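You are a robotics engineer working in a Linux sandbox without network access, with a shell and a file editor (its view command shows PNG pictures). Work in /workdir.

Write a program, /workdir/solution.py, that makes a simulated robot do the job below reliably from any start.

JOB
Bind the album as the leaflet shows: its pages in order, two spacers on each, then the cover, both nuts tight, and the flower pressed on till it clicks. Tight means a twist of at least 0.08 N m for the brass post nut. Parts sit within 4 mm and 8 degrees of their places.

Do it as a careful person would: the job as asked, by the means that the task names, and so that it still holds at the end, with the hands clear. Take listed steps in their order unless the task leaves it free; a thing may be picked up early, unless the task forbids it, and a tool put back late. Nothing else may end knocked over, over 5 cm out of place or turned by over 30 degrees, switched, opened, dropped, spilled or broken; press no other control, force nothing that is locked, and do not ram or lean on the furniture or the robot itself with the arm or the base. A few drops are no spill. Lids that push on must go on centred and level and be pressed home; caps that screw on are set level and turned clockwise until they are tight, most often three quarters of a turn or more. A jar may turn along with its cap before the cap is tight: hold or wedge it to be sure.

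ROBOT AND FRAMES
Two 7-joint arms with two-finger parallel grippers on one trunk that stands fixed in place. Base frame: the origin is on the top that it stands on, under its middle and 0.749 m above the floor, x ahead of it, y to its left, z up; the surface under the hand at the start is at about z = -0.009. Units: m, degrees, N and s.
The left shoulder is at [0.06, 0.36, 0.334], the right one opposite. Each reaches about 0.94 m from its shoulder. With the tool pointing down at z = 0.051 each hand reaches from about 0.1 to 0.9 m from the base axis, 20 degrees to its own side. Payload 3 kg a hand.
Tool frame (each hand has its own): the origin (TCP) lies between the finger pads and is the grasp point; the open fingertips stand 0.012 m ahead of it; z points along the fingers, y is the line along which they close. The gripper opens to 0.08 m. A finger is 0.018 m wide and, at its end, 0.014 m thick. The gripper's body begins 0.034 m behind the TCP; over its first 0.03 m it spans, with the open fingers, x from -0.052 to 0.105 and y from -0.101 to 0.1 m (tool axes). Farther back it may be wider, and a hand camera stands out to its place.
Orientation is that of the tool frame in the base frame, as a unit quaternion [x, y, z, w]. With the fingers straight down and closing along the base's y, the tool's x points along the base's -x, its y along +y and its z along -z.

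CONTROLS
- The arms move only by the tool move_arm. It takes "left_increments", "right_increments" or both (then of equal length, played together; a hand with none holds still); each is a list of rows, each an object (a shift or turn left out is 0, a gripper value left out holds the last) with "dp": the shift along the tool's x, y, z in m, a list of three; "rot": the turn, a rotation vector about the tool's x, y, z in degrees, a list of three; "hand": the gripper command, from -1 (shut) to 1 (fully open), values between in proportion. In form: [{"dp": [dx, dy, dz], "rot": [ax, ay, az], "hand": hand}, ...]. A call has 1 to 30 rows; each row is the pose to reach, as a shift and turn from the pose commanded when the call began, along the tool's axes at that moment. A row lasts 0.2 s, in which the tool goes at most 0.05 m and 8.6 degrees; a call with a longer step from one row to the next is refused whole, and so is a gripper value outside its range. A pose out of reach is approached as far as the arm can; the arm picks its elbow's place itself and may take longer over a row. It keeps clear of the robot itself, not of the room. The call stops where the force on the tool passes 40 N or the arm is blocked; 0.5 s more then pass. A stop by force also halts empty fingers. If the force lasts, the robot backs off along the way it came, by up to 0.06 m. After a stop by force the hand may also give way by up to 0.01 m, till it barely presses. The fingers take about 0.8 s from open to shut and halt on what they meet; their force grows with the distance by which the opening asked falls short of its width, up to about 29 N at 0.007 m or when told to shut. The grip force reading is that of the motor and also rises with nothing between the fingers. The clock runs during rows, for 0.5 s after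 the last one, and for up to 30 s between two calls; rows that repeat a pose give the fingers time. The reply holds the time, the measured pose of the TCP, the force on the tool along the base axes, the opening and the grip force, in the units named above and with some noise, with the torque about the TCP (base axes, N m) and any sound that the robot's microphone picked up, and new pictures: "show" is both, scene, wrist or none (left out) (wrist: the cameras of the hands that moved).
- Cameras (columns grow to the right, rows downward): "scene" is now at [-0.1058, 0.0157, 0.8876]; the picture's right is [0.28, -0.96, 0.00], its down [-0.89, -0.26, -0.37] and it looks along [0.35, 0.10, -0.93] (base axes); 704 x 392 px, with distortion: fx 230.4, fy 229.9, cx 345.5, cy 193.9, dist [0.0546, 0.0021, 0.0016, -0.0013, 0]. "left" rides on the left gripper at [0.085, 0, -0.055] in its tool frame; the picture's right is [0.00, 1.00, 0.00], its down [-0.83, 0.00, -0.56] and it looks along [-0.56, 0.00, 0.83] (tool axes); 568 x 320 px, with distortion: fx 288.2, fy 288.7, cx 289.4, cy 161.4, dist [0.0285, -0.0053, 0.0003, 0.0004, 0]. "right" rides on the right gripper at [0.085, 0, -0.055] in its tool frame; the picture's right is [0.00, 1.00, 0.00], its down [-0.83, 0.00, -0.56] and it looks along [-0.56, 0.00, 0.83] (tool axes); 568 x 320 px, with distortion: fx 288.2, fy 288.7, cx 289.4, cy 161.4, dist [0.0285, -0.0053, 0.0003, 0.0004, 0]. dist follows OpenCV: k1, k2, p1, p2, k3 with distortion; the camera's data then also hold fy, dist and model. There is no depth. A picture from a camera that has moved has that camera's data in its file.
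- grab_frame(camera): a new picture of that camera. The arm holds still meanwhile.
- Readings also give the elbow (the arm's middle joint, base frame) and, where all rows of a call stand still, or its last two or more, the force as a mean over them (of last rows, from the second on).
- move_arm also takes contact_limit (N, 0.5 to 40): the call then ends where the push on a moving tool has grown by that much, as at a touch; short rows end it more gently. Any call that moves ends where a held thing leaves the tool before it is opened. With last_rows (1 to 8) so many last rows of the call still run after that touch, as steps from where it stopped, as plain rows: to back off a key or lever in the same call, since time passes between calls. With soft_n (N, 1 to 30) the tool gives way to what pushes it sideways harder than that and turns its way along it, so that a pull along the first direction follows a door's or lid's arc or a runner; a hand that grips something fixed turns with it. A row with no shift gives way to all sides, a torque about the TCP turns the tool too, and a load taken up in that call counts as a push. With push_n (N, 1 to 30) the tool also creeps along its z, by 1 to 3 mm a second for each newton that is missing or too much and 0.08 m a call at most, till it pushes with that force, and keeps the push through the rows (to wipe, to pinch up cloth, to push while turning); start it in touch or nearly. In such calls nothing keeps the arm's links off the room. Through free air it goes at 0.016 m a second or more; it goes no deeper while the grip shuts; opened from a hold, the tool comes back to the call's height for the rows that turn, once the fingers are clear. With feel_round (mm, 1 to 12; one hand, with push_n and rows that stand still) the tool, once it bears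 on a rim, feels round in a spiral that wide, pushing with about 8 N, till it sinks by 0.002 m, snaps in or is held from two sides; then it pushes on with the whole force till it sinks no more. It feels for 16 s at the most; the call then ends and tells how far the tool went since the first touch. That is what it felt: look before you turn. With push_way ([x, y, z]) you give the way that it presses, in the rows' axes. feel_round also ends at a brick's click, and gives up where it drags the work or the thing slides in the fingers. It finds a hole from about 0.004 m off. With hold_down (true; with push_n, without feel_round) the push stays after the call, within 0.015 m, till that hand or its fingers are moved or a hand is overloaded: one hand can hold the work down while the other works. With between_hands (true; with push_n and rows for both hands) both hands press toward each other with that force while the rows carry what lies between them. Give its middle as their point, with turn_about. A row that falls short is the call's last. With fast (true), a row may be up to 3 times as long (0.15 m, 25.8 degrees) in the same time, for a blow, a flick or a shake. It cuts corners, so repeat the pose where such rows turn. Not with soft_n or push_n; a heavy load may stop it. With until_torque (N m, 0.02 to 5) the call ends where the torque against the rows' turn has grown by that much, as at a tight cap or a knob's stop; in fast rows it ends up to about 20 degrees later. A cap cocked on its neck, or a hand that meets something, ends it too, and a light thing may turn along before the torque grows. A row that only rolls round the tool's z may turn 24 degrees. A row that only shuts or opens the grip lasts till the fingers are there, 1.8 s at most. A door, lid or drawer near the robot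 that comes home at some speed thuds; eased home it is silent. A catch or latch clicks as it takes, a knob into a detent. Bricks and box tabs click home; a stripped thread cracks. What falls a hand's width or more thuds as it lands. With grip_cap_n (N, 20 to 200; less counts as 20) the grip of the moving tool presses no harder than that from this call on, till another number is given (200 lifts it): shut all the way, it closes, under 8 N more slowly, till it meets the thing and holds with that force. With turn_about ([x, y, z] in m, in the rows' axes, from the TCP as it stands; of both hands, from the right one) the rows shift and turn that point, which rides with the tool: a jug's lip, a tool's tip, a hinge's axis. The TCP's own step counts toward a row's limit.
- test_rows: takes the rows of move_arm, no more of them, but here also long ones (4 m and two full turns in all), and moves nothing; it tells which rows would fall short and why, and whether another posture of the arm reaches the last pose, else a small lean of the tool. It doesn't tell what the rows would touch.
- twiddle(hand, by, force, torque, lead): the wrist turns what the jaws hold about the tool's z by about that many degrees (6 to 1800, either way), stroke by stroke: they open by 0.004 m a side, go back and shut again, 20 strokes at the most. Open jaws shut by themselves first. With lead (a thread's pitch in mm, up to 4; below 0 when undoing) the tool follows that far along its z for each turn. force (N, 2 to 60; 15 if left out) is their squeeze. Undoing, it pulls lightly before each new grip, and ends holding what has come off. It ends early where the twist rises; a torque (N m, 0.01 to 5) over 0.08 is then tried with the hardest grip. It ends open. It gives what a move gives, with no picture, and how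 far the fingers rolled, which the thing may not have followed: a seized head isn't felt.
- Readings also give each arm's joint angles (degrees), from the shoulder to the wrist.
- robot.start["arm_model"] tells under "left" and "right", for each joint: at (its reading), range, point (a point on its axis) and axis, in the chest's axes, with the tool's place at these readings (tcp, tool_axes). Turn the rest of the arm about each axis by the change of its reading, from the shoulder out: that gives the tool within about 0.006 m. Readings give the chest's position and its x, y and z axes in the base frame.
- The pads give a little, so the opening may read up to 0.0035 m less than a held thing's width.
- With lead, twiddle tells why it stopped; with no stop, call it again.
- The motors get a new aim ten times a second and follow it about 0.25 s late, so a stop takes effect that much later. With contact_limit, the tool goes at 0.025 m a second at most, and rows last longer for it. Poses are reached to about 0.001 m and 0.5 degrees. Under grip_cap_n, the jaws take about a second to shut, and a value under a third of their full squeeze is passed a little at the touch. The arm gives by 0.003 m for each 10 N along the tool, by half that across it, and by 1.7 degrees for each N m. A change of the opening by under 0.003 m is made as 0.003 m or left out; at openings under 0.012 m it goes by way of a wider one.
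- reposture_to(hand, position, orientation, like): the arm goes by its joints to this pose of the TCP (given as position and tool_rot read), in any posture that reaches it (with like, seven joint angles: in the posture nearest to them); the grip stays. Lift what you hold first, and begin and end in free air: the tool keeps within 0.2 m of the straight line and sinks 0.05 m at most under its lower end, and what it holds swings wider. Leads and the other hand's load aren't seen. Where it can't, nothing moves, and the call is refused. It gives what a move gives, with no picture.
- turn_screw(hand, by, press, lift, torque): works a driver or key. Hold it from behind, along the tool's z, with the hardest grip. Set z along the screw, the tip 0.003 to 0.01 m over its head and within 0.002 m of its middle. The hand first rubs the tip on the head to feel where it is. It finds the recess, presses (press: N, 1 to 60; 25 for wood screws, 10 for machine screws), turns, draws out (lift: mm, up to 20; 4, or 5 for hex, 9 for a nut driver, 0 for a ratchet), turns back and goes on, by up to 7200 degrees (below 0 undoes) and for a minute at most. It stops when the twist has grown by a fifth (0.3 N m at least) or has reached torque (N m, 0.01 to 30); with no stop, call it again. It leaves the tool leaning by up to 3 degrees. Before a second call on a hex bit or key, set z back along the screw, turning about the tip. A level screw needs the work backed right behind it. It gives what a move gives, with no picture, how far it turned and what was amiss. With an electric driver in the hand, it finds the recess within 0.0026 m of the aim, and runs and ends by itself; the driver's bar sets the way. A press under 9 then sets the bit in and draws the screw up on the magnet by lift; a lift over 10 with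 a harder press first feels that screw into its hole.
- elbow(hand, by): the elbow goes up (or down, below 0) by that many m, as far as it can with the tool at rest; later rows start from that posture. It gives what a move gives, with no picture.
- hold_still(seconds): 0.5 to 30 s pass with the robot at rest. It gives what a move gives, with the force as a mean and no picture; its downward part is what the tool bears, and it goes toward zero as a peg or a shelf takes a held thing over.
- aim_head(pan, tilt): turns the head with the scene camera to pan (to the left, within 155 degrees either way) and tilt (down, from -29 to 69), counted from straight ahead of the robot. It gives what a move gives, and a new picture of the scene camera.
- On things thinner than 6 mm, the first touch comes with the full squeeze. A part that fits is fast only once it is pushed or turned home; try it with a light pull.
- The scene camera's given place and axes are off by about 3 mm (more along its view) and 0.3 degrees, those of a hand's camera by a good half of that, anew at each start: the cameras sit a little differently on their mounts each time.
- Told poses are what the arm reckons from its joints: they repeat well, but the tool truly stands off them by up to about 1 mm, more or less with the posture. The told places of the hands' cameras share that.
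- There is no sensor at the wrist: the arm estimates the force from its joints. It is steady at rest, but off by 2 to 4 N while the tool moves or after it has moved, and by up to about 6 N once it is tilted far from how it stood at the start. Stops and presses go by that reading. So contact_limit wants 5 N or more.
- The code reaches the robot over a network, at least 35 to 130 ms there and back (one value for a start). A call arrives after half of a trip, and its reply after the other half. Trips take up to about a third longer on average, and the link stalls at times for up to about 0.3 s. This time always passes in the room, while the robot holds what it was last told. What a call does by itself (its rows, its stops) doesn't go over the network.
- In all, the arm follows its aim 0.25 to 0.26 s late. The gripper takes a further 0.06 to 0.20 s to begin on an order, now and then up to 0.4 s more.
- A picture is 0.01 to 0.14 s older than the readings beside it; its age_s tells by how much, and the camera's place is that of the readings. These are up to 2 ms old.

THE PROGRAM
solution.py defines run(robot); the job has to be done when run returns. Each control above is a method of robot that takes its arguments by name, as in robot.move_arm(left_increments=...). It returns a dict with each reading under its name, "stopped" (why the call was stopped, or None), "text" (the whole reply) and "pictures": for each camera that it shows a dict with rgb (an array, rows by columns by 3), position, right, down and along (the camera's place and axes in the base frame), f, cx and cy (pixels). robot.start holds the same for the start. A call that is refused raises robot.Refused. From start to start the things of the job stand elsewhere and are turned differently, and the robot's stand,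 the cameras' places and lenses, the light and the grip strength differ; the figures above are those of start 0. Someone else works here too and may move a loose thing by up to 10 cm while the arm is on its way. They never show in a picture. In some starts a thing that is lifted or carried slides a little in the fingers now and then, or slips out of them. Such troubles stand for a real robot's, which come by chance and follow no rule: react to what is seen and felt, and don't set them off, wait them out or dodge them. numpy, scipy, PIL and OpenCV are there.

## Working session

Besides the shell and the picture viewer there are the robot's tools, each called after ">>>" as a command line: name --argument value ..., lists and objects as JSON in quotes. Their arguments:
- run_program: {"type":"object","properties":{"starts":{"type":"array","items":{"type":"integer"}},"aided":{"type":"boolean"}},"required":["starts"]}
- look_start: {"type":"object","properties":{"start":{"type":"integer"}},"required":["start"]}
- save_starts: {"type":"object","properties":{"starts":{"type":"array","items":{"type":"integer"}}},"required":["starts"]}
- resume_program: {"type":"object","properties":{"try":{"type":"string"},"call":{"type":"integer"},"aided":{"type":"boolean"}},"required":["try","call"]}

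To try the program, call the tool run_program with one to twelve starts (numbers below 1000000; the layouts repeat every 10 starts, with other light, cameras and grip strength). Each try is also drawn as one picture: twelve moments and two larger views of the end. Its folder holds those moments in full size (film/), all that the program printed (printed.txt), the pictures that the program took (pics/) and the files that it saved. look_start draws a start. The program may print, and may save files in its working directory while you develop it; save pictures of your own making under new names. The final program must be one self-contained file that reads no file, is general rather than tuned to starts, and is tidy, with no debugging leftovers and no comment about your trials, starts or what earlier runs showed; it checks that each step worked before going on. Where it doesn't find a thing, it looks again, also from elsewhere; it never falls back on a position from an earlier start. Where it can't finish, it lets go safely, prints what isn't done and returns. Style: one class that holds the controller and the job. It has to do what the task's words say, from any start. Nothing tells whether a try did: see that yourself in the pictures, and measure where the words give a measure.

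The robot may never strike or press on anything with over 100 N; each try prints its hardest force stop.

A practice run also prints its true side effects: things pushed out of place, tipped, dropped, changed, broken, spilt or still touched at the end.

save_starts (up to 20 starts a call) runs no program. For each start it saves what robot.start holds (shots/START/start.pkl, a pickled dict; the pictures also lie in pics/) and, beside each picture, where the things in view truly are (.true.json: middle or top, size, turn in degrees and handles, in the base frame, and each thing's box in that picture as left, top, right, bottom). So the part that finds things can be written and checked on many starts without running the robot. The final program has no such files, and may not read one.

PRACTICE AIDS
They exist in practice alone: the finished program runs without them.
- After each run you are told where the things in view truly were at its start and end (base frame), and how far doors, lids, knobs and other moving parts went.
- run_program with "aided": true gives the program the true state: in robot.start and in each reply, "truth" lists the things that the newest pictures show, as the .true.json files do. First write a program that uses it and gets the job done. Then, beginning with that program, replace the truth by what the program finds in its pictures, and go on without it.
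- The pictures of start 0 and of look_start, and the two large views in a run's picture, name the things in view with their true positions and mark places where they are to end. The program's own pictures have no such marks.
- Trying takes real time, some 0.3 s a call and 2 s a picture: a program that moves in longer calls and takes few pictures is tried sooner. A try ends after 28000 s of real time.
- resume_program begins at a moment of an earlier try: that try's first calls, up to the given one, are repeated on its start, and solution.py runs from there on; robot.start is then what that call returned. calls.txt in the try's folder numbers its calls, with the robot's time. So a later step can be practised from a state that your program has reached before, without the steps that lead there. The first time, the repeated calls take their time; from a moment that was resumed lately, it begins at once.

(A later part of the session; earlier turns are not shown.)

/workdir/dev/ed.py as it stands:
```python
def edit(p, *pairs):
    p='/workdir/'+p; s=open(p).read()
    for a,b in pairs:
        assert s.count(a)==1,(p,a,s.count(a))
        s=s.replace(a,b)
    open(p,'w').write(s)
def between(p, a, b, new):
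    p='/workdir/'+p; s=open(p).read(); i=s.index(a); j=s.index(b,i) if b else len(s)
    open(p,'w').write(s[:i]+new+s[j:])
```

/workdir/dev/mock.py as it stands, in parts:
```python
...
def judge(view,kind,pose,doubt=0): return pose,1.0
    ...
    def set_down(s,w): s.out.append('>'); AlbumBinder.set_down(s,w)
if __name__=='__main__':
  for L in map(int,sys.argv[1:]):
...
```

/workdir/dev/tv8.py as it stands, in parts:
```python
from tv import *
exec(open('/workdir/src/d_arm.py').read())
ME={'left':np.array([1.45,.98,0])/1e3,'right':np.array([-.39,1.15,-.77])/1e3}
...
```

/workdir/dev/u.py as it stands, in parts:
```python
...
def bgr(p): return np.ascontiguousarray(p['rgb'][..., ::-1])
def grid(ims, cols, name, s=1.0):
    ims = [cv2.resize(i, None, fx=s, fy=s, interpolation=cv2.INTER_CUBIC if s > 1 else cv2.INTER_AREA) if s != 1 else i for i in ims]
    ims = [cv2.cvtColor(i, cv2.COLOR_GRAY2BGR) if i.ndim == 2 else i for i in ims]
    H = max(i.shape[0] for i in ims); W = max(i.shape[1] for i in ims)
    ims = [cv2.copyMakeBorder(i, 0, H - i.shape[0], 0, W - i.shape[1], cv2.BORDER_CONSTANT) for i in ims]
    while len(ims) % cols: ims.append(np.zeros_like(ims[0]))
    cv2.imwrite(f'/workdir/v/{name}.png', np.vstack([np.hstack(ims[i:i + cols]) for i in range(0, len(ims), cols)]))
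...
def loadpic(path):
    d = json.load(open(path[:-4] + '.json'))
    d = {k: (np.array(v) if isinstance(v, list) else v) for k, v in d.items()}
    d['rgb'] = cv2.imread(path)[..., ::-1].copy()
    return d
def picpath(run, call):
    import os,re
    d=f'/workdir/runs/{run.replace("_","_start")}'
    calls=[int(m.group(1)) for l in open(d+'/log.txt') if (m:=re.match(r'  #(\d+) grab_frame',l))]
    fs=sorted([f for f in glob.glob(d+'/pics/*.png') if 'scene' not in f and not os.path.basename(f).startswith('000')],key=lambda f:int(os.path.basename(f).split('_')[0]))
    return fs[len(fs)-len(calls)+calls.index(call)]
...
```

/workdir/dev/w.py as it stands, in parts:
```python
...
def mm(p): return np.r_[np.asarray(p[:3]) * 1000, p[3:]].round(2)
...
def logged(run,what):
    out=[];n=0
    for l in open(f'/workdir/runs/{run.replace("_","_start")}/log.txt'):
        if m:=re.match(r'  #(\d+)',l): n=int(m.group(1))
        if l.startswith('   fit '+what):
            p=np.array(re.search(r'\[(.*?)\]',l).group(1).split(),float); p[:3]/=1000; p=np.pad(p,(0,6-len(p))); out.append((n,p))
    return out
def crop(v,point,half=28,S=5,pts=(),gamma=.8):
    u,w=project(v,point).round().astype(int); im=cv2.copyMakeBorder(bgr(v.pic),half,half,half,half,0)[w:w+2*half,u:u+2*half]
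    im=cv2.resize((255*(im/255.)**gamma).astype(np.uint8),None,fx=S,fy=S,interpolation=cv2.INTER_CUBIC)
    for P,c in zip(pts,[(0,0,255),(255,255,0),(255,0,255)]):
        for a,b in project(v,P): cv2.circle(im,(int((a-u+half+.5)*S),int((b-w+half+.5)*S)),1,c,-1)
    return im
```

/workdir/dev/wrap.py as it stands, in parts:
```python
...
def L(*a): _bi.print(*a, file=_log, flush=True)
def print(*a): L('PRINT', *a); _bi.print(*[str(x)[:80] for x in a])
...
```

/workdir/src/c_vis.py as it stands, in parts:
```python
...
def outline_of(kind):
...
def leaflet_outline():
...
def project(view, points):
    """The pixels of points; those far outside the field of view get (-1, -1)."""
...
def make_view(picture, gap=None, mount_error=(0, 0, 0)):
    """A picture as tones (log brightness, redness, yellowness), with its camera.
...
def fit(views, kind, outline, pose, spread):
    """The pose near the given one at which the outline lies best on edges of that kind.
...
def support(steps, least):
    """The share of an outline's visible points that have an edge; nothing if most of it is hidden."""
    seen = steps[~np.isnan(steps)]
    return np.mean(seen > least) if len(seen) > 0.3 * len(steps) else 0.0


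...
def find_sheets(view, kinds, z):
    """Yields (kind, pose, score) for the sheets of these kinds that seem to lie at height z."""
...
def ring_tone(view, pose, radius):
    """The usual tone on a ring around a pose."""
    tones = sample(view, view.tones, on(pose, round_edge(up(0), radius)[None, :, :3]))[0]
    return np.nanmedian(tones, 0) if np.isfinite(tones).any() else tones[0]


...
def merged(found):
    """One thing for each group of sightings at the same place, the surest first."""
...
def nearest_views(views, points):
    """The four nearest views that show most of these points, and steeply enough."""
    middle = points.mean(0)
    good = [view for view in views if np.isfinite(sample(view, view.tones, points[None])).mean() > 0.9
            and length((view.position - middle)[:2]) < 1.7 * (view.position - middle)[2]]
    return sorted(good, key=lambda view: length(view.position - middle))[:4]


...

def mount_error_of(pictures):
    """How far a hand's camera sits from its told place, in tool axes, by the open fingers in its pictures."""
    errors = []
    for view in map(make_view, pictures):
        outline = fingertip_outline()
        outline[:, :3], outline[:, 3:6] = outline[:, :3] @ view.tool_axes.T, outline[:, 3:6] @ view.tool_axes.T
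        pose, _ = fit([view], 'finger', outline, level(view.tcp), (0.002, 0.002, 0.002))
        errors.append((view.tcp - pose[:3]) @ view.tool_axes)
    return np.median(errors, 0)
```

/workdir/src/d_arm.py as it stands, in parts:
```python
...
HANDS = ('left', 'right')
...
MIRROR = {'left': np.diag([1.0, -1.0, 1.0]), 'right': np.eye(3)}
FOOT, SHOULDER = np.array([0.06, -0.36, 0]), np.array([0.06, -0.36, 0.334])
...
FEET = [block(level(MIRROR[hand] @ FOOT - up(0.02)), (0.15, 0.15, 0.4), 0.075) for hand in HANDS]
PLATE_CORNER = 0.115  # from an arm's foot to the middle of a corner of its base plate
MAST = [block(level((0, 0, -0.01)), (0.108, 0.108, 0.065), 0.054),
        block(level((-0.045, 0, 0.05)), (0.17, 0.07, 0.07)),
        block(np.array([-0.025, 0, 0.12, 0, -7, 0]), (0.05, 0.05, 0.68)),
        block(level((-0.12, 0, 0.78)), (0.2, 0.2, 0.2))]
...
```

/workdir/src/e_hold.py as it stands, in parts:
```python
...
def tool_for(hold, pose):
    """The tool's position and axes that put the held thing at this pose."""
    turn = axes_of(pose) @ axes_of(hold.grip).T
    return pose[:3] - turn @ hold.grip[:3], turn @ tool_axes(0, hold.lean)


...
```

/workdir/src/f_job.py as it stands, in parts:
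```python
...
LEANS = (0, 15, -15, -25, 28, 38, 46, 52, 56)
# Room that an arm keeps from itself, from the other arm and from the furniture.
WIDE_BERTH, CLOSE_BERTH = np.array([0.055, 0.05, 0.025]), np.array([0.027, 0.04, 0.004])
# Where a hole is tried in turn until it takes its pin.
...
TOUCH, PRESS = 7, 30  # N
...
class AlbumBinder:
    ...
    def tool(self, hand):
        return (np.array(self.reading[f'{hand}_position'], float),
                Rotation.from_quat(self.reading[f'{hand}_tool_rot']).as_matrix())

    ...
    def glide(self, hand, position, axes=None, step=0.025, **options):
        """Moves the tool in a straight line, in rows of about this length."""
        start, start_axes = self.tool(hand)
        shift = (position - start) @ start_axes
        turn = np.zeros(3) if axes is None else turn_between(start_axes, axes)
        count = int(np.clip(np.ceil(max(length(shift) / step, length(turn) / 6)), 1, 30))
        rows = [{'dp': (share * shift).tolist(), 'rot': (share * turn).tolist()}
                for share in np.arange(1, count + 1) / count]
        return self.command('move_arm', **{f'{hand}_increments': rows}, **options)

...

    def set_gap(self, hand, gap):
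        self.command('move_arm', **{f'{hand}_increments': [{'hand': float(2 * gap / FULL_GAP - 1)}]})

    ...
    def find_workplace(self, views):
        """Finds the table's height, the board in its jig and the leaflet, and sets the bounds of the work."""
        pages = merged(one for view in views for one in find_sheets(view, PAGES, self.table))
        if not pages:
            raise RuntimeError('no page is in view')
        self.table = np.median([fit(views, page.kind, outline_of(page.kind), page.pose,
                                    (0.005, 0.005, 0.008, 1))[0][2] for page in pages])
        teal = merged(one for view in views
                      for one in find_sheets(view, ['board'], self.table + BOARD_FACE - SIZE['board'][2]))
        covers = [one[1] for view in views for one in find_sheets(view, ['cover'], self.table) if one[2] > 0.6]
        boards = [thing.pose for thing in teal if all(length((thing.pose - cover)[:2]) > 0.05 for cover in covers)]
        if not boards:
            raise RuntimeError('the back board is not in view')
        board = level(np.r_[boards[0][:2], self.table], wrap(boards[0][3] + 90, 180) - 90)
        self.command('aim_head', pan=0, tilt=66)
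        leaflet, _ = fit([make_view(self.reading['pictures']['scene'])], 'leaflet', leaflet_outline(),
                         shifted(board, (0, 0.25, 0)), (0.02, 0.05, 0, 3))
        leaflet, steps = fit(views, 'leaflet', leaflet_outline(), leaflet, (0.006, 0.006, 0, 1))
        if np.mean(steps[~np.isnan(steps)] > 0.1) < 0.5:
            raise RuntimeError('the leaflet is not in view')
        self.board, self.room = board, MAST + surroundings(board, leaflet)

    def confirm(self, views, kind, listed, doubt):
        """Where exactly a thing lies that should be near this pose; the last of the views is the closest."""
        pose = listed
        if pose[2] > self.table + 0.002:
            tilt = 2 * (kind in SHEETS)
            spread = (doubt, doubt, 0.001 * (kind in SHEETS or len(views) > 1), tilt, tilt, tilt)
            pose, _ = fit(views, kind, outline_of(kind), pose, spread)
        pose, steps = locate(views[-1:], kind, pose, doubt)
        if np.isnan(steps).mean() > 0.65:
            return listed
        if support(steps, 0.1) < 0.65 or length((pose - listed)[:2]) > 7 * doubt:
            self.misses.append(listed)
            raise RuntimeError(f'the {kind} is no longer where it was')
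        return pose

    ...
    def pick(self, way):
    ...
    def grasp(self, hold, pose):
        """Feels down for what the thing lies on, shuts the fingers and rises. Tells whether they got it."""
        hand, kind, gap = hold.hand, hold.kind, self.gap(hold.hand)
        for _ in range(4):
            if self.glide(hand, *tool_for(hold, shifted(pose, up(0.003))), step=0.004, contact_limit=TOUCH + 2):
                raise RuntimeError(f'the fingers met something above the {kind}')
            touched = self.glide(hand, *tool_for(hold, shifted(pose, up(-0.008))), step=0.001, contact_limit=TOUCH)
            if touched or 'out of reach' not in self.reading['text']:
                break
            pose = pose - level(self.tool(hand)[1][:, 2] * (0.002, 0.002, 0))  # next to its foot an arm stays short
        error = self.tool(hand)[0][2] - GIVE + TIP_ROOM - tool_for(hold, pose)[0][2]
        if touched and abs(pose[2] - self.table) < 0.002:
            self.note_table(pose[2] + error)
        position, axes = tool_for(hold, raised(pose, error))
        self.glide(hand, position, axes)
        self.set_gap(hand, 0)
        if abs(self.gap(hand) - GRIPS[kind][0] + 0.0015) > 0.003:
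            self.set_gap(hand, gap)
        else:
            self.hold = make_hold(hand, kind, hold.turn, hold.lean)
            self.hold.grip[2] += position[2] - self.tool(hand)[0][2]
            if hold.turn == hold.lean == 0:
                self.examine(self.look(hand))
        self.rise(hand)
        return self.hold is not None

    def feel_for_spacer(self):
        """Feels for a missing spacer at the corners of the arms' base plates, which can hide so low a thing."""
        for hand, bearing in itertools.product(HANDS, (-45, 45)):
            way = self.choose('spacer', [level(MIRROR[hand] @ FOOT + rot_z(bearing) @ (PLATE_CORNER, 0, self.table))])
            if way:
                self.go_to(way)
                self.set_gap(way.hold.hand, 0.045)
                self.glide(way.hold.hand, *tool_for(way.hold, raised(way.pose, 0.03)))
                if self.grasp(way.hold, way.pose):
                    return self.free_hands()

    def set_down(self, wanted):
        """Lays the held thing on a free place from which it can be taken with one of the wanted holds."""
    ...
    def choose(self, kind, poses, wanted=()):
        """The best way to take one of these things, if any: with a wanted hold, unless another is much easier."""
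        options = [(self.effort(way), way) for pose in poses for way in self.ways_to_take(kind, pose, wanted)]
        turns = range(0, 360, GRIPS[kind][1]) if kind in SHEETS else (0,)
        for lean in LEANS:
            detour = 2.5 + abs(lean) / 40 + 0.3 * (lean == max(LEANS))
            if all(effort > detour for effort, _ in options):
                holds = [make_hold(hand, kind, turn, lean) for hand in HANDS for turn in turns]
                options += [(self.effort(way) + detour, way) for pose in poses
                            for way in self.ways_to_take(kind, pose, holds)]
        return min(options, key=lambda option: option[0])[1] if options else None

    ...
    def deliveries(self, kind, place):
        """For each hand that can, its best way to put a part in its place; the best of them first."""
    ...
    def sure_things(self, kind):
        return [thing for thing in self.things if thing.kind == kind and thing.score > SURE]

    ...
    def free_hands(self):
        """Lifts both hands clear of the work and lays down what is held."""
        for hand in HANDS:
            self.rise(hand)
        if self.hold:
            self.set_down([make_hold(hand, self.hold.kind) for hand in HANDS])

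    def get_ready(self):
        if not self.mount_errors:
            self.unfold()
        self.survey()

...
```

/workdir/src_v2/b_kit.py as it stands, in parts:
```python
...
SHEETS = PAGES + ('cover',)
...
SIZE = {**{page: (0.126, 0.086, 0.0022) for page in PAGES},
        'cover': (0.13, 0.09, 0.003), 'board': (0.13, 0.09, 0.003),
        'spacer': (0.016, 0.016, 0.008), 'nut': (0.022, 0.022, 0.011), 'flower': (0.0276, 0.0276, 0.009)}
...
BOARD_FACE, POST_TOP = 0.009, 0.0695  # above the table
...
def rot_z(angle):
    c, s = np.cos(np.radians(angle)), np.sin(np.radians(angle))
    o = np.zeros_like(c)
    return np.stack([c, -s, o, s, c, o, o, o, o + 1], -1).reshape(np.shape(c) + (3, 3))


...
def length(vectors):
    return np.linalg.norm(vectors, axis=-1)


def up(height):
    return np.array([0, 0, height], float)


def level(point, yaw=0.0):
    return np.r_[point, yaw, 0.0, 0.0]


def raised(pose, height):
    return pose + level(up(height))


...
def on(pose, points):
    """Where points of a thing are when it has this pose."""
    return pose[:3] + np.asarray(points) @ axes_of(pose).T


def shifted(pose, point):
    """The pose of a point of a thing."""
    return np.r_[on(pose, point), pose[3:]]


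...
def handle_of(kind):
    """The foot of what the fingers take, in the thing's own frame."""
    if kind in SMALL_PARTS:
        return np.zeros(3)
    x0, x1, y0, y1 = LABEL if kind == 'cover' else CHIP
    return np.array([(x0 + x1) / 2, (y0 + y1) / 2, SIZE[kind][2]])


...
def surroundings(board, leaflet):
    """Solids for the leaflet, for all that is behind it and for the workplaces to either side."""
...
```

```bash
cd /workdir; for r in 38 33 34 32; do echo == $r; grep -E "^(PICK|RESULT|NOWAY|FE)|out of reach|REFUSED|'hand': -1.0" runs/018_start$r/log.txt | sed -E "s/'//g; s/move_arm //; s/  */ /g; s/\[call.*//; s/ F \[.* gap/ gap/; s/TEXT.*can://" | cut -c1-170; done; cd dev; cat > w9.py <<'E'
from w import *
ims=[]
for run in ('018_46','015_46'):
    d='/workdir/runs/'+run.replace('_','_start')
    calls=[int(m.group(1)) for l in open(d+'/log.txt') if (m:=re.match(r'  #(\d+) grab_frame',l))][:12]
    pics=[loadpic(picpath(run,c)) for c in calls]; me=[mount_error_of(pics[:6]),mount_error_of(pics[6:])]
    V=[make_view(p,.08,me[i//6]) for i,p in enumerate(pics)]
    sp=loadpic(sorted(glob.glob(d+'/pics/*scene.png'))[-1]); sv=make_view(sp)
    board=level((.366,.434,-.009),-92)
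    l1,s1=fit([sv],'leaflet',leaflet_outline(),shifted(board,(0,.25,0)),(.02,.05,0,3)); l2,s2=fit(V,'leaflet',leaflet_outline(),l1,(.006,.006,0,1))
    print(mm(l1),np.mean(s1[~np.isnan(s1)]>.1),mm(l2),np.mean(s2[~np.isnan(s2)]>.1))
    im=bgr(sp)
    for p,c in ((l1,(0,0,255)),(l2,(255,255,0))):
        for a,b in project(sv,on(p,leaflet_outline()[:,:3])): cv2.circle(im,(int(a),int(b)),1,c,-1)
    ims.append(im[:250,:450])
grid(ims[:1],1,'a',1.5)
E
OMP_NUM_THREADS=1 python w9.py
```

```text
== 38
PICK right nut turn 0 lean 56 [ 158.8 -400.76 -2.43 345. 0. 0. ] cost 1.98 
 #41 right {n: 5, dp: [0.8, 0.2, 119.6], rot: [-0.0, -0.0, 0.2]} t 98.8 [ 168.3 -402.6 50.6] gap 0.0322 q [-17 13 -1 166 -3 57 0]  row 5 (row 5: the arm would meet the ro
 #43 right {contact_limit: 9, n: 8, dp: [-23.0, -1.6, 22.1], rot: [0.0, -0.1, 0.2]} t 99.8 [ 167.8 -403.2 47. ] gap 0.0322 q [-17 14 -1 166 -3 56 0]  row 2 (row 2: the ar
 #44 right {contact_limit: 7, n: 30, dp: [-29.2, -0.9, 26.1], rot: [-0.1, 0.1, 0.1]} t 101.0 [ 167.7 -403.2 45.9] gap 0.0322 q [-17 14 -1 166 -3 56 0]  row 3 (row 3: the 
 #45 right {contact_limit: 9, n: 7, dp: [-20.2, -0.8, 17.8], rot: [-0.1, 0.1, 0.1]} t 101.8 [ 167.7 -403.2 45.9] gap 0.0322 q [-17 14 -1 166 -3 56 0]  row 1 (row 1: the a
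 #46 right {contact_limit: 7, n: 30, dp: [-29.3, -0.8, 24.0], rot: [-0.1, 0.1, 0.1]} t 102.9 [ 167.7 -403.2 45.9] gap 0.0322 q [-17 14 -1 166 -3 56 0]  row 3 (row 3: the 
 #47 right {contact_limit: 9, n: 7, dp: [-21.1, -0.8, 16.4], rot: [-0.1, 0.1, 0.1]} t 103.7 [ 167.6 -403.2 45.9] gap 0.0322 q [-17 14 -1 166 -3 56 0]  row 1 (row 1: the a
 #48 right {contact_limit: 7, n: 30, dp: [-30.3, -0.8, 22.5], rot: [-0.1, 0.1, 0.1]} t 104.8 [ 167.6 -403.2 45.9] gap 0.0322 q [-17 14 -1 166 -3 56 0]  row 3 (row 3: the 
 #52 right {n: 1, hand: -1.0} t 110.6 [ 166.6 -403.6 15.8] gap 0.0204 q [-17 22 -1 164 -3 50 0] 
 #53 right {n: 4, dp: [24.9, 0.1, -16.8], rot: [0.0, 0.0, 0.0]} t 111.8 [ 166.9 -403.4 31.7] gap 0.0204 q [-17 18 -1 165 -3 53 0]  row 3 (row 3: the arm would meet the ro
RESULT ok
== 33
PICK right spacer turn 0 lean 0 [379.43 361.88 0.56 225. 0. 0. ] cost 3.10 
 #47 right {n: 1, hand: -1.0} t 110.5 [381.2 363.5 12.5] gap 0.0145 q [ 56 79 25 41 -28 64 -151] 
RESULT ok
PICK right flower turn 0 lean 46 [ 147.69 -251.35 -1.2 50.99 0. 0. ] cost 0.34 
 #66 right {n: 1, hand: -1.0} t 145.6 [ 149.7 -249.6 15. ] gap 0.0236 q [ 43 17 6 167 -4 42 2] 
RESULT ok
PICK right spacer turn 0 lean 0 [ 89.64 117.05 -1.3 105. 0. 0. ] cost 3.17 
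 #84 right {n: 1, hand: -1.0} t 172.3 [ 91.4 116.7 12.3] gap 0.0149 q [ 42 37 37 134 -56 25 21] 
RESULT ok
PICK left spacer turn 0 lean 46 [198.1 312.32 -1.3 30. 0. 0. ] cost 2.66 
RESULT the spacer is no longer where it was
PICK left spacer turn 0 lean 46 [146.64 254.31 -1.3 345. 0. 0. ] cost 0.73 
 #110 left {n: 1, hand: -1.0} t 216.7 [150.5 254.8 15.4] gap 0.0147 q [ 39 17 -2 168 26 42 -4] 
RESULT ok
== 34
PICK left yellow turn 216 lean 56 [ 200.8 416.89 -1.87 -132.63 0. 0. ] cost 0.65 
 #46 left {n: 1, hand: -1.0} t 105.3 [176.7 385.6 17.9] gap 0.0257 q [ -9 22 -2 163 1 52 -1] 
RESULT the yellow slipped out of the fingers
PICK left spacer turn 0 lean 52 [324.93 334.32 -3.41 90. 0. 0. ] cost 3.60 
 #59 left {n: 1, hand: -1.0} t 129.7 [325.4 339.8 12.8] gap 0.0149 q [-20 22 1 158 72 51 0] 
RESULT ok
PICK left nut turn 0 lean 46 [183.46 301.97 -3.49 15. 0. 0. ] cost 1.04 
RESULT the nut is no longer where it was
== 32
PICK left spacer turn 0 lean 0 [429.04 164.32 -6.92 0. 0. 0. ] cost 0.84 
 #46 left {n: 1, hand: -1.0} t 106.7 [428. 164. 4.3] gap 0.0148 q [ 27 25 0 149 -1 6 29] 
PICK right orange turn 0 lean 0 [ 109.27 179.88 -9. -125.81 0. 0. ] cost 3.05 
RESULT the orange is no longer where it was
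PICK left spacer turn 0 lean 56 [ 71.41 -13.38 -9. 345. 0. 0. ] cost 2.90 
 #75 left {n: 1, hand: -1.0} t 166.7 [ 77.8 -14. 9.6] gap 0.0148 q [ 42 37 25 134 34 55 22] 
RESULT ok
[605.73 469.98  -9.   -90.96   0.     0.  ] 0.8214285714285714 [603.59 464.57  -9.   -91.14   0.     0.  ] 0.993006993006993
[605.53 469.8   -9.   -90.85   0.     0.  ] 0.7976190476190477 [603.67 464.52  -9.   -91.1    0.     0.  ] 0.993006993006993
```

View /workdir/v/a.png

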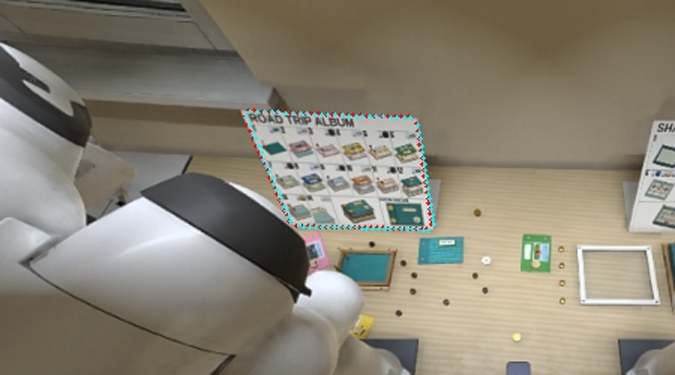

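```bash
cd /workdir; W=210 ./lg 018_34 44 51; cd dev; cat > w9.py <<'E'
from w import *
for run in sys.argv[1:]:
    d='/workdir/runs/'+run.replace('_','_start')
    calls=[int(m.group(1)) for l in open(d+'/log.txt') if (m:=re.match(r'  #(\d+) grab_frame',l))][:12]
    pics=[loadpic(picpath(run,c)) for c in calls]; me=[mount_error_of(pics[:6]),mount_error_of(pics[6:])]
    views=[make_view(p,.08,me[i//6]) for i,p in enumerate(pics)]
    sp=loadpic(sorted(glob.glob(d+'/pics/*scene.png'))[-1]); sv=make_view(sp)
    table=-.0092
    teal = merged(one for view in views for one in find_sheets(view, ['board'], table + BOARD_FACE - SIZE['board'][2]))
    print([(mm(t.pose)[[0,1,3]],round(t.score,2)) for t in teal])
    print([(mm(one[1])[[0,1,3]],round(one[2],2)) for view in views for one in find_sheets(view, ['cover'], table) if one[2] > 0.4])
    rng=np.random.default_rng(1)
    for i in range(12):
        board=level((.366,.434,-.009),-92)+rng.normal(size=6)*(.001,.001,.001,.5,0,0)
        l1,s1=fit([sv],'leaflet',leaflet_outline(),shifted(board,(0,.25,0)),(.02,.05,0,3)); print(mm(l1)[[0,1,3]],round(support(s1,.1),2),end=' ')
E
OMP_NUM_THREADS=1 python w9.py 018_46
```

```text
 #44 left {cl: 7, n: 12, dp: [-9.3, -0.2, 6.2]} t 103.5 [176.6 386.2 16.3] F [2.4, 0.1, 1.4] T -0.01 gap 0.0378 q [ -9 22 -3 164 1 50 -1] STOP stopped in row 9 the force on the tool changed by as much as was as
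 #45 left {n: 1, dp: [0.9, -0.0, -0.6]} t 104.3 [177.1 385.6 17.4] F [1.4, 0.2, 0.9] T -0.03 gap 0.0378 q [ -9 22 -2 163 1 51 -2] 
 #46 left {n: 1, hand: -1.0} t 105.3 [176.7 385.6 17.9] F [1.5, -0.3, 1.6] T -0.02 gap 0.0257 q [ -9 22 -2 163 1 52 -1] 
 #47 left {n: 3, dp: [25.1, -0.0, -16.5]} t 106.5 [176.8 385.8 47.1] F [0.6, -0.6, -0.9] T -0.12 gap 0.0257 q [ -8 15 -3 165 1 57 -1] 
 #48 left {n: 6, dp: [1.3, -0.0, -116.1]} t 107.5 [219.8 395.1 77.4] F [1.5, 0.0, -1.7] T -0.1 gap 0.0 q [ -8 11 -3 159 0 66 -1] STOP stopped in row 3 the held thing left the tool; the commanded pose is now the
RESULT the yellow slipped out of the fingers
 #49 left {n: 3, dp: [25.0, -0.1, -16.6]} t 108.7 [219.4 394.9 107.2] F [1.2, -0.4, -0.8] T -0.13 gap 0.0 q [ -8 4 -3 160 0 72 0] 
 #50 left {n: 1, dp: [-0.1, 0.1, -8.1]} t 109.4 [226.2 396.6 111.7] F [1.8, -1.0, 0.0] T -0.17 gap 0.0 q [ -8 4 -3 159 0 73 0] 
PICK left spacer turn 0 lean 52 [324.93 334.32 -3.41 90. 0. 0. ] cost 3.60 [call 50 t 109.4 cpu 78]
 #51 rep left {} t 120.7 [324.7 427. 111. ] F [-1.0, 0.3, -2.1] T 0.11 gap 0.0 q [-21 4 -15 158 46 64 16] 
[(array([364.04, 435.5 ,  88.89]), 7.25), (array([428.45, 227.98, -86.96]), 5.8)]
[(array([429.78, 226.79, -87.05]), 0.89), (array([425.77, 228.59, -86.83]), 0.75), (array([425.76, 228.61, -86.82]), 0.62), (array([427.31, 228.34, -86.71]), 0.68), (array([431.  , 227.47, -86.79]), 0.74), (array([434.03, 229.23, -87.01]), 0.8), (array([428.6 , 229.4 , -87.48]), 0.86), (array([428.6 , 229.4 , -87.48]), 0.86)]
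[534.01 442.99 -94.17] 0.67 [605.45 469.85 -90.94] 0.82 [606.15 470.23 -90.93] 0.81 [556.26 448.01 -89.91] 0.55 [605.91 470.05 -90.95] 0.81 [606.   470.22 -90.95] 0.81 [605.63 469.87 -90.93] 0.81 [564.27 452.4  -90.08] 0.55 [605.5  469.76 -90.95] 0.82 [604.99 469.41 -91.01] 0.83 [535.58 444.84 -94.64] 0.67 [606.83 470.84 -90.85] 0.81 
```

```bash
cd /workdir; python - <<'E'
import sys; sys.path.insert(0,'dev')
from ed import *
between('src/f_job.py',"        leaflet, _ = fit([make_view","    def confirm(","""        leaflet = find_leaflet(make_view(self.reading['pictures']['scene']), views, board)
        self.board, self.room = board, MAST + surroundings(board, leaflet)

""")
edit('src/c_vis.py',("def mount_error_of(",'''def find_leaflet(overview, views, board):
    """The pose of the leaflet, which stands somewhere behind the board."""
    outline, found = leaflet_outline(), []
    for place in itertools.product((-0.075, -0.025, 0.025, 0.075), (0.23, 0.27), [0]):
        rough, _ = fit([overview], 'leaflet', outline, shifted(board, place), (0.015, 0.02, 0, 3))
        pose, steps = fit(views, 'leaflet', outline, rough, (0.006, 0.006, 0, 1))
        found.append((support(steps[~np.isnan(steps)], 0.1), pose))
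    score, pose = max(found, key=lambda one: one[0])
    if score < 0.6:
        raise RuntimeError('the leaflet is not in view')
    return pose


def mount_error_of('''))
between('src/f_job.py',"        for _ in range(4):\n            if self.glide(hand, *tool_for(hold, shifted(pose, up(0.003)))","        error = ","""        if self.reach(hold, shifted(pose, up(0.003)), step=0.004, contact_limit=TOUCH + 2):
            raise RuntimeError(f'the fingers met something above the {kind}')
        touched = self.reach(hold, shifted(pose, up(-0.008)), step=0.001, contact_limit=TOUCH)
""")
edit('src/f_job.py',
("""        position, axes = tool_for(hold, raised(pose, error))
        self.glide(hand, position, axes)
""","""        pose = raised(pose, error)
        self.reach(hold, pose)
"""),
("self.hold.grip[2] += position[2] - self.tool(hand)[0][2]","self.hold.grip[2] += tool_for(hold, pose)[0][2] - self.tool(hand)[0][2]"),
("    def set_gap(",'''    def reach(self, hold, pose, **options):
        """Glides to where the hold takes a thing at this pose. Next to its own foot an arm stays a little short."""
        position, axes = tool_for(hold, pose)
        for slack in np.arange(0, 0.014, 0.002):
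            stopped = self.glide(hold.hand, position - slack * axes[:, 2] * (1, 1, 0), axes, **options)
            if stopped or 'out of reach' not in self.reading['text']:
                return stopped
        raise RuntimeError(f'the arm does not get to the {hold.kind}')

    def set_gap('''),
("np.array([0.027, 0.04, 0.004])","np.array([0.024, 0.04, 0.004])"),
("""            detour = 2.5 + abs(lean) / 40 + 0.3 * (lean == max(LEANS))
""","""            weak_grip = (lean == max(LEANS)) * (2 if kind in SHEETS else 0.1)
            detour = 2.5 + abs(lean) / 40 + weak_grip
"""))
E
cat > dev/x1.py <<'E'
def experiment(d):
    d.get_ready()
    if len(d.sure_things('spacer'))<10:
        L('FEEL'); d.feel_for_spacer(); L('FELT',len(d.sure_things('spacer')))
    for t in list(d.things):
        if min(length((on(t.pose,handle_of(t.kind))-MIRROR[h]@FOOT)[:2]) for h in HANDS)>.135: continue
        wanted=[w.hold for w in d.deliveries(t.kind,[s for s in d.steps if s[1]==t.kind][-1][2])]
        w=d.choose(t.kind,[t.pose],wanted)
        if w is None: L('NOWAY',t.kind,mm(t.pose)); continue
        try: d.pick(w); d.set_down(wanted); L('RESULT ok')
        except (RuntimeError,d.robot.Refused) as e: L('RESULT',e); d.free_hands()
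E
./mk.sh dev dev/x1.py
```

```text
1468 solution.py
```

>>> run_program --starts '[46,36,34]' --aided true

```text
start 46: the program ran to its end; ended at 168 s after 83 calls; force stops 0; side effects: none; picture: runs/019_start46/film.png
truly, at the start (base frame, m): pink album page middle [0.414, 0.601, -0.005], turned -153.0 degrees; brown spacer middle [0.384, 0.331, -0.006], turned -46.0 degrees; brown spacer middle [0.295, 0.293, -0.006], turned -97.0 degrees; green album page middle [0.421, -0.052, -0.005], turned 177.0 degrees; brown spacer middle [0.345, 0.296, -0.006], turned 135.0 degrees; brown spacer middle [0.303, 0.527, -0.006], turned -56.0 degrees; blue album page middle [0.277, 0.776, -0.005], turned -113.0 degrees; brown spacer middle [0.447, 0.43, -0.006], turned 45.0 degrees; orange album page middle [0.207, 0.606, -0.005], turned 3.0 degrees; teal front cover middle [0.429, 0.228, -0.004], turned -87.0 degrees; brass post nut middle [0.162, 0.004, -0.004], turned 67.0 degrees; brass post nut middle [0.561, 0.127, -0.004], turned 37.0 degrees; white flower middle [0.392, 0.094, -0.005], turned 15.0 degrees; teal back board middle [0.366, 0.434, 0.027], turned -92.0 degrees; album leaflet middle [0.601, 0.463, 0.123], turned -92.0 degrees
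truly, at the end (base frame, m): pink album page middle [0.414, 0.601, -0.005], turned -153.0 degrees; yellow album page middle [0.102, 0.733, -0.005], turned -1.0 degrees; green album page middle [0.421, -0.052, -0.005], turned 177.0 degrees; blue album page middle [0.277, 0.776, -0.005], turned -113.0 degrees; orange album page middle [0.207, 0.606, -0.005], turned 3.0 degrees; teal front cover middle [0.429, 0.228, -0.004], turned -87.0 degrees; brass post nut middle [0.162, 0.004, -0.004], turned 67.0 degrees; brass post nut middle [0.561, 0.127, -0.004], turned 37.0 degrees; white flower middle [0.392, 0.094, -0.005], turned 15.0 degrees; yellow ink cube middle [0.032, 1.123, 0.001], turned -92.0 degrees; long white divider middle [0.23, -0.783, 0.004], turned -92.0 degrees; short pink divider middle [0.264, -0.784, 0.004], turned -92.0 degrees; divider holder middle [0.281, -0.784, -0.004], turned -92.0 degrees; teal shadow case middle [0.341, -0.536, 0.02], turned -92.0 degrees; oak ink caddy middle [0.278, 1.181, 0.001], turned -92.0 degrees

start 36: the program ran to its end; ended at 191 s after 93 calls; force stops 0; side effects: none; picture: runs/019_start36/film.png
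truly, at the start (base frame, m): pink album page middle [0.414, 0.601, 0.004], turned -153.0 degrees; brown spacer middle [0.384, 0.331, 0.003], turned -46.0 degrees; yellow album page middle [0.194, 0.456, 0.004], turned -107.0 degrees; brown spacer middle [0.295, 0.293, 0.003], turned -97.0 degrees; brown spacer middle [0.344, 0.124, 0.003], turned -153.0 degrees; green album page middle [0.421, -0.052, 0.004], turned 177.0 degrees; brown spacer middle [0.345, 0.296, 0.003], turned 135.0 degrees; brown spacer middle [0.303, 0.527, 0.003], turned -56.0 degrees; blue album page middle [0.277, 0.776, 0.004], turned -113.0 degrees; brown spacer middle [0.299, 0.093, 0.003], turned -163.0 degrees; brown spacer middle [0.447, 0.43, 0.003], turned 45.0 degrees; orange album page middle [0.207, 0.606, 0.004], turned 3.0 degrees; brown spacer middle [0.231, 0.323, 0.003], turned -29.0 degrees; brown spacer middle [0.262, 0.199, 0.003], turned 20.0 degrees; teal front cover middle [0.429, 0.228, 0.005], turned -87.0 degrees; brass post nut middle [0.162, 0.004, 0.005], turned 67.0 degrees
truly, at the end (base frame, m): brown spacer middle [0.223, 0.038, 0.003], turned -82.0 degrees; yellow album page middle [0.101, 0.736, 0.004], turned 2.0 degrees; brown spacer middle [0.295, 0.293, 0.003], turned -97.0 degrees; green album page middle [0.421, -0.052, 0.004], turned 177.0 degrees; blue album page middle [0.277, 0.776, 0.004], turned -113.0 degrees; brown spacer middle [0.231, 0.323, 0.003], turned -29.0 degrees; teal front cover middle [0.429, 0.228, 0.005], turned -87.0 degrees; brass post nut middle [0.162, 0.004, 0.005], turned 67.0 degrees; brass post nut middle [0.561, 0.127, 0.005], turned 37.0 degrees; white flower middle [0.392, 0.094, 0.004], turned 15.0 degrees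; white glazed frame middle [0.348, -0.278, 0.005], turned -91.0 degrees; long white divider middle [0.23, -0.783, 0.013], turned -92.0 degrees; short pink divider middle [0.264, -0.784, 0.013], turned -92.0 degrees; divider holder middle [0.281, -0.784, 0.005], turned -92.0 degrees; teal shadow case middle [0.341, -0.536, 0.029], turned -92.0 degrees

start 34: the program ran to its end; ended at 104 s after 51 calls; force stops 0; side effects: none; picture: runs/019_start34/film.png
truly, at the start (base frame, m): pink album page middle [0.521, 0.648, 0.002], turned -137.0 degrees; green album page middle [0.537, -0.149, 0.002], turned 161.0 degrees; orange album page middle [0.341, 0.494, 0.002], turned -88.0 degrees; teal front cover middle [0.392, 0.031, 0.003], turned -81.0 degrees; brass post nut middle [0.136, -0.179, 0.003], turned 79.0 degrees; brass post nut middle [0.184, 0.302, 0.003], turned 5.0 degrees; white flower middle [0.34, -0.249, 0.002], turned 49.0 degrees; album leaflet middle [0.612, 0.297, 0.13], turned -87.0 degrees; teal back board middle [0.351, 0.243, 0.034], turned -90.0 degrees
truly, at the end (base frame, m): pink album page middle [0.521, 0.648, 0.002], turned -137.0 degrees; yellow album page middle [0.201, 0.418, 0.002], turned -133.0 degrees; green album page middle [0.537, -0.149, 0.002], turned 161.0 degrees; orange album page middle [0.341, 0.494, 0.002], turned -88.0 degrees; teal front cover middle [0.392, 0.031, 0.003], turned -81.0 degrees; brass post nut middle [0.136, -0.179, 0.003], turned 79.0 degrees; brass post nut middle [0.184, 0.302, 0.003], turned 5.0 degrees; white flower middle [0.34, -0.249, 0.002], turned 49.0 degrees; teal back board middle [0.351, 0.243, 0.034], turned -90.0 degrees; teal shadow case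 middle [0.353, -0.727, 0.027], turned -90.0 degrees; album leaflet middle [0.612, 0.297, 0.13], turned -87.0 degrees; white glazed frame middle [0.353, -0.469, 0.003], turned -89.0 degrees
```

```bash
cd /workdir; for r in 46 36 34; do echo == $r; grep -E "^(PICK|RESULT|NOWAY|FE|SET_D)|out of reach|REFUSED|'hand': -1.0" runs/019_start$r/log.txt | sed -E "s/'//g; s/move_arm //; s/  */ /g; s/\[call.*//; s/ F \[.* gap/ gap/; s/TEXT.*can:.*/SHORT/; s/, dp.*\}/}/" | cut -c1-150; done; grep "thing" runs/019_start46/log.txt | tail -3; W=180 ./lg 019_34 40 51
```

```text
== 46
PICK left spacer turn 0 lean 0 [448.45 430.25 -9.62 0. 0. 0. ] cost 1.71 
 #46 left {n: 1, hand: -1.0} t 101.4 [448.6 432. 4.5] gap 0.015 q [-10 24 0 153 0 4 -10] 
SET_DOWN 
FEEL
 #62 left {n: 1, hand: -1.0} t 134.2 [144.7 275.5 9. ] gap 0.0 q [ 44 24 1 162 -1 50 0] 
FELT 8
PICK left yellow turn 252 lean 52 [ 195.37 455.02 -9. -106.19 0. 0. ] cost 0.62 
 #74 left {n: 1, hand: -1.0} t 150.7 [186.3 415.1 8.2] gap 0.026 q [ -1 22 -10 164 -6 46 -4] 
SET_DOWN 
RESULT ok
== 36
PICK left spacer turn 0 lean 0 [448.43 429.42 -1.33 0. 0. 0. ] cost 1.77 
 #46 left {n: 1, hand: -1.0} t 103.9 [448. 429.2 12.2] gap 0.0149 q [-10 22 0 154 0 4 -10] 
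SET_DOWN 
PICK left yellow turn 216 lean 52 [ 195.4 455.33 -1.1 -106.57 0. 0. ] cost 0.52 
 #63 left {n: 1, hand: -1.0} t 140.6 [185.3 415.5 16.9] gap 0.026 q [-36 20 5 164 5 48 1] 
SET_DOWN 
RESULT ok
PICK left spacer turn 0 lean 56 [137.25 278.07 -1.19 315. 0. 0. ] cost 0.68 
 #77 left {n: 5} t 167.8 [143.1 273.3 50.4] gap 0.026 q [ 37 14 7 166 -2 57 2] SHORT
 #79 left {contact_limit: 9, n: 8} t 169.3 [142.1 273.6 40. ] gap 0.026 q [ 37 16 7 165 -2 55 2] SHORT
 #80 left {contact_limit: 9, n: 5} t 170.1 [142.2 273.6 40.1] gap 0.026 q [ 37 16 7 165 -2 55 2] SHORT
 #84 left {n: 1, hand: -1.0} t 175.1 [141.7 274.5 17.9] gap 0.0139 q [ 38 22 6 163 -4 51 3] 
 #85 left {n: 4} t 176.3 [140.9 274.4 29.8] gap 0.0139 q [ 37 19 7 164 -3 53 3] SHORT
SET_DOWN 
RESULT ok
== 34
PICK left yellow turn 216 lean 52 [ 200.73 416.79 -1.71 -132.62 0. 0. ] cost 0.87 
 #43 left {contact_limit: 9, n: 7} t 96.3 [175.3 386.1 47. ] gap 0.0378 q [ -4 12 -7 168 2 52 -2] SHORT
 #44 left {contact_limit: 9, n: 7} t 97.1 [175.4 386.2 46. ] gap 0.0378 q [ -4 12 -7 168 2 52 -2] SHORT
 #45 left {contact_limit: 9, n: 7} t 97.9 [175.3 386.2 46. ] gap 0.0378 q [ -4 12 -7 168 2 52 -2] SHORT
 #46 left {contact_limit: 9, n: 7} t 98.7 [175.3 386.2 46. ] gap 0.0378 q [ -4 12 -7 168 2 52 -2] SHORT
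 #47 left {contact_limit: 9, n: 7} t 99.4 [175.3 386.2 46. ] gap 0.0378 q [ -4 12 -7 168 2 52 -2] SHORT
 #48 left {contact_limit: 9, n: 7} t 100.2 [175.3 386.2 46. ] gap 0.0378 q [ -4 12 -7 168 2 52 -2] SHORT
 #49 left {contact_limit: 9, n: 8} t 101.0 [175.3 386.2 46. ] gap 0.0378 q [ -4 12 -7 168 2 52 -2] SHORT
RESULT the arm does not get to the yellow
    thing spacer [424.22 -57.82  -9.62   0.     0.     0.  ] 0.99
    thing spacer [345.23 295.2   -9.62   0.     0.     0.  ] 0.75
    thing spacer [220.15 631.81  -9.62   0.     0.     0.  ] 0.73
 #40 grab_frame left
 fit yellow [ 201.15 417.33 -1.71 -132.67 0. 0. ] d [ 0.42 0.54 0. -0.05 0. 0. ] sup 0.89/0.81 vis 0.85 med 0.68
 #41 left {n: 5, dp: [-0.1, 0.7, 107.6]} t 95.4 [175.1 386.1 46.8] F [1.7, 0.2, -1.5] T 0.12 gap 0.0378 q [ -4 12 -7 168 2 52 -2] 
 #42 grab_frame left
 fit yellow [ 200.97 418.39 -1.71 -131.89 0. 0. ] d [-0.18 1.07 0. 0.78 0. 0. ] sup 0.00/0.00 vis 0.14 med 0.00
 #43 left {cl: 9, n: 7, dp: [-21.6, -0.2, 16.8]} t 96.3 [175.3 386.1 47. ] F [1.8, 0.2, -1.6] T 0.09 gap 0.0378 q [ -4 12 -7 168 2 52 -2] TEXT left hand out of reach, approached as
 #44 left {cl: 9, n: 7, dp: [-22.5, -0.2, 15.9]} t 97.1 [175.4 386.2 46. ] F [1.5, 0.1, -1.3] T 0.14 gap 0.0378 q [ -4 12 -7 168 2 52 -2] TEXT left hand out of reach, approached as
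 #45 left {cl: 9, n: 7, dp: [-22.7, -0.3, 14.1]} t 97.9 [175.3 386.2 46. ] F [1.7, 0.1, -1.2] T 0.14 gap 0.0378 q [ -4 12 -7 168 2 52 -2] TEXT left hand out of reach, approached as
 #46 left {cl: 9, n: 7, dp: [-23.7, -0.3, 12.8]} t 98.7 [175.3 386.2 46. ] F [1.6, 0.1, -1.2] T 0.13 gap 0.0378 q [ -4 12 -7 168 2 52 -2] TEXT left hand out of reach, approached as
 #47 left {cl: 9, n: 7, dp: [-24.7, -0.3, 11.5]} t 99.4 [175.3 386.2 46. ] F [1.5, 0.1, -1.2] T 0.14 gap 0.0378 q [ -4 12 -7 168 2 52 -2] TEXT left hand out of reach, approached as
 #48 left {cl: 9, n: 7, dp: [-25.6, -0.3, 10.3]} t 100.2 [175.3 386.2 46. ] F [1.6, 0.0, -1.2] T 0.15 gap 0.0378 q [ -4 12 -7 168 2 52 -2] TEXT left hand out of reach, approached a
 #49 left {cl: 9, n: 8, dp: [-26.6, -0.3, 9.0]} t 101.0 [175.3 386.2 46. ] F [1.6, 0.1, -1.2] T 0.14 gap 0.0378 q [ -4 12 -7 168 2 52 -2] TEXT left hand out of reach, approached as
RESULT the arm does not get to the yellow
 #50 left {n: 3, dp: [23.6, -0.2, -18.5]} t 102.1 [175. 386.3 76. ] F [0.3, 1.0, -0.8] T 0.02 gap 0.0378 q [ -4 3 -7 170 0 59 -1] 
 #51 left {n: 4, dp: [-0.2, -0.0, -60.8]} t 103.5 [222.8 395.3 113.7] F [1.5, 0.1, -0.9] T -0.08 gap 0.0378 q [ -4 -1 -8 163 0 70 0] 
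END 103.5 68.079172954
```

```bash
cd /workdir; python - <<'E'
import sys; sys.path.insert(0,'dev')
from ed import *
edit('src/f_job.py',
("""        for slack in np.arange(0, 0.014, 0.002):
            stopped = self.glide(hold.hand, position - slack * axes[:, 2] * (1, 1, 0), axes, **options)
            if stopped or 'out of reach' not in self.reading['text']:
                return stopped
""","""        for _ in range(6):
            stopped = self.glide(hold.hand, position, axes, **options)
            if stopped or 'out of reach' not in self.reading['text']:
                return stopped
            back = self.tool(hold.hand)[0] - axes[:, 2] * (0.0025, 0.0025, 0)
            self.glide(hold.hand, back)
            position[:2] = back[:2]
"""),
("""        for hand, bearing in itertools.product(HANDS, (-45, 45)):
            way = self.choose('spacer', [level(MIRROR[hand] @ FOOT + rot_z(bearing) @ (PLATE_CORNER, 0, self.table))])
            if way:
""","""        for corner in PLATE_CORNERS:
            if way := self.choose('spacer', [level(corner + up(self.table))]):
"""))
edit('src/d_arm.py',("PLATE_CORNER = 0.115  # from an arm's foot to the middle of a corner of its base plate\n",
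"""PLATE_CORNERS = [MIRROR[hand] @ FOOT + rot_z(bearing) @ (radius, 0, 0)  # of the square plates under the feet
                 for hand in HANDS for bearing in (-45, 45) for radius in (0.11, 0.121)]
"""))
E
./mk.sh dev dev/x1.py; cd dev; cat > w16.py <<'E'
from w import *
def survey_views(run,first=0):
    d='/workdir/runs/'+run.replace('_','_start')
    calls=[int(m.group(1)) for l in open(d+'/log.txt') if (m:=re.match(r'  #(\d+) grab_frame',l)) and int(m.group(1))>=first][:12]
    pics=[loadpic(picpath(run,c)) for c in calls]; me=[mount_error_of(pics[:6]),mount_error_of(pics[6:])]
    V=[make_view(p,.08,me[i//6]) for i,p in enumerate(pics)]
    for v,p in zip(V,pics): v.pic=p
    return V
if __name__=='__main__':
    V=survey_views('019_46'); ims=[]
    for P in (level((.3452,.2952,-.0096)),level((.220,.6318,-.0096))):
        for v in nearest_views(V,on(P,outline_of('spacer')[:,:3]*2)):
            p,s=judge(v,'spacer',P,.0007); f=ring_tone(v,raised(p,.008),.0053); print(s,f,ring_tone(v,raised(p,.008),.001)-f); ims.append(crop(v,P[:3],20,4))
    grid(ims,8,'a')
E
OMP_NUM_THREADS=1 python w16.py
```

```text
1471 solution.py
0.0 [ 4.67  -0.006 -0.189] [-0.042 -0.042  0.042]
1.0 [ 4.622  0.017 -0.166] [-0.043 -0.037 -0.029]
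1.0 [ 4.36   0.107 -0.119] [-0.306 -0.01   0.061]
1.0 [ 4.372  0.137 -0.084] [-1.116  0.33   0.038]
0.5666666666666667 [5.22  0.222 0.055] [-0.001  0.008  0.013]
0.8 [4.935 0.236 0.11 ] [-0.033  0.03   0.013]
0.7666666666666667 [5.171 0.179 0.017] [-0.024  0.018  0.005]
```

View /workdir/v/a.png

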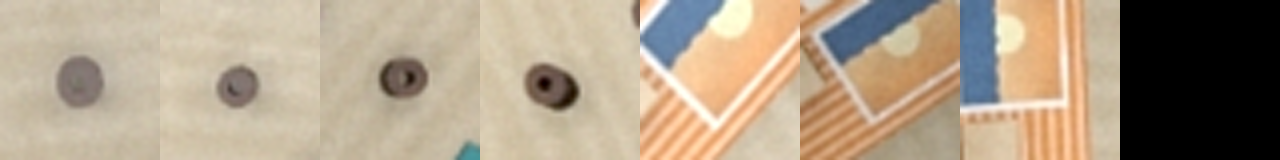

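>>> run_program --starts '[46,34]' --aided true

```text
start 46: the program ran to its end; ended at 189 s after 92 calls; force stops 0; side effects: none; picture: runs/020_start46/film.png
truly, at the start (base frame, m): pink album page middle [0.414, 0.601, -0.005], turned -153.0 degrees; brown spacer middle [0.384, 0.331, -0.006], turned -46.0 degrees; brown spacer middle [0.295, 0.293, -0.006], turned -97.0 degrees; green album page middle [0.421, -0.052, -0.005], turned 177.0 degrees; brown spacer middle [0.345, 0.296, -0.006], turned 135.0 degrees; brown spacer middle [0.303, 0.527, -0.006], turned -56.0 degrees; blue album page middle [0.277, 0.776, -0.005], turned -113.0 degrees; brown spacer middle [0.447, 0.43, -0.006], turned 45.0 degrees; orange album page middle [0.207, 0.606, -0.005], turned 3.0 degrees; teal front cover middle [0.429, 0.228, -0.004], turned -87.0 degrees; brass post nut middle [0.162, 0.004, -0.004], turned 67.0 degrees; brass post nut middle [0.561, 0.127, -0.004], turned 37.0 degrees; white flower middle [0.392, 0.094, -0.005], turned 15.0 degrees; teal back board middle [0.366, 0.434, 0.027], turned -92.0 degrees; album leaflet middle [0.601, 0.463, 0.123], turned -92.0 degrees
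truly, at the end (base frame, m): pink album page middle [0.414, 0.601, -0.005], turned -153.0 degrees; yellow album page middle [0.102, 0.737, -0.005], turned 0.0 degrees; green album page middle [0.421, -0.052, -0.005], turned 177.0 degrees; blue album page middle [0.277, 0.776, -0.005], turned -113.0 degrees; orange album page middle [0.207, 0.606, -0.005], turned 3.0 degrees; teal front cover middle [0.429, 0.228, -0.004], turned -87.0 degrees; brass post nut middle [0.162, 0.004, -0.004], turned 67.0 degrees; brass post nut middle [0.561, 0.127, -0.004], turned 37.0 degrees; white flower middle [0.392, 0.094, -0.005], turned 15.0 degrees; yellow ink cube middle [0.032, 1.123, 0.001], turned -92.0 degrees; long white divider middle [0.23, -0.783, 0.004], turned -92.0 degrees; short pink divider middle [0.264, -0.784, 0.004], turned -92.0 degrees; divider holder middle [0.281, -0.784, -0.004], turned -92.0 degrees; oak ink caddy middle [0.278, 1.181, 0.001], turned -92.0 degrees; teal shadow case middle [0.341, -0.536, 0.02], turned -92.0 degrees

start 34: the program ran to its end; ended at 204 s after 113 calls; force stops 0; side effects: none; picture: runs/020_start34/film.png
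truly, at the start (base frame, m): pink album page middle [0.521, 0.648, 0.002], turned -137.0 degrees; green album page middle [0.537, -0.149, 0.002], turned 161.0 degrees; orange album page middle [0.341, 0.494, 0.002], turned -88.0 degrees; teal front cover middle [0.392, 0.031, 0.003], turned -81.0 degrees; brass post nut middle [0.136, -0.179, 0.003], turned 79.0 degrees; brass post nut middle [0.184, 0.302, 0.003], turned 5.0 degrees; white flower middle [0.34, -0.249, 0.002], turned 49.0 degrees; album leaflet middle [0.612, 0.297, 0.13], turned -87.0 degrees; teal back board middle [0.351, 0.243, 0.034], turned -90.0 degrees
truly, at the end (base frame, m): pink album page middle [0.521, 0.648, 0.002], turned -137.0 degrees; yellow album page middle [0.207, 0.427, 0.002], turned -132.0 degrees; green album page middle [0.537, -0.149, 0.002], turned 161.0 degrees; blue album page middle [0.141, 0.68, 0.002], turned -30.0 degrees; orange album page middle [0.341, 0.494, 0.002], turned -88.0 degrees; teal front cover middle [0.392, 0.031, 0.003], turned -81.0 degrees; brass post nut middle [0.136, -0.179, 0.003], turned 79.0 degrees; brass post nut middle [0.185, 0.302, 0.003], turned 5.0 degrees; white flower middle [0.34, -0.249, 0.002], turned 49.0 degrees; teal back board middle [0.351, 0.243, 0.034], turned -90.0 degrees; teal shadow case middle [0.353, -0.727, 0.027], turned -90.0 degrees; album leaflet middle [0.612, 0.297, 0.13], turned -87.0 degrees; white glazed frame middle [0.353, -0.469, 0.003], turned -89.0 degrees
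```

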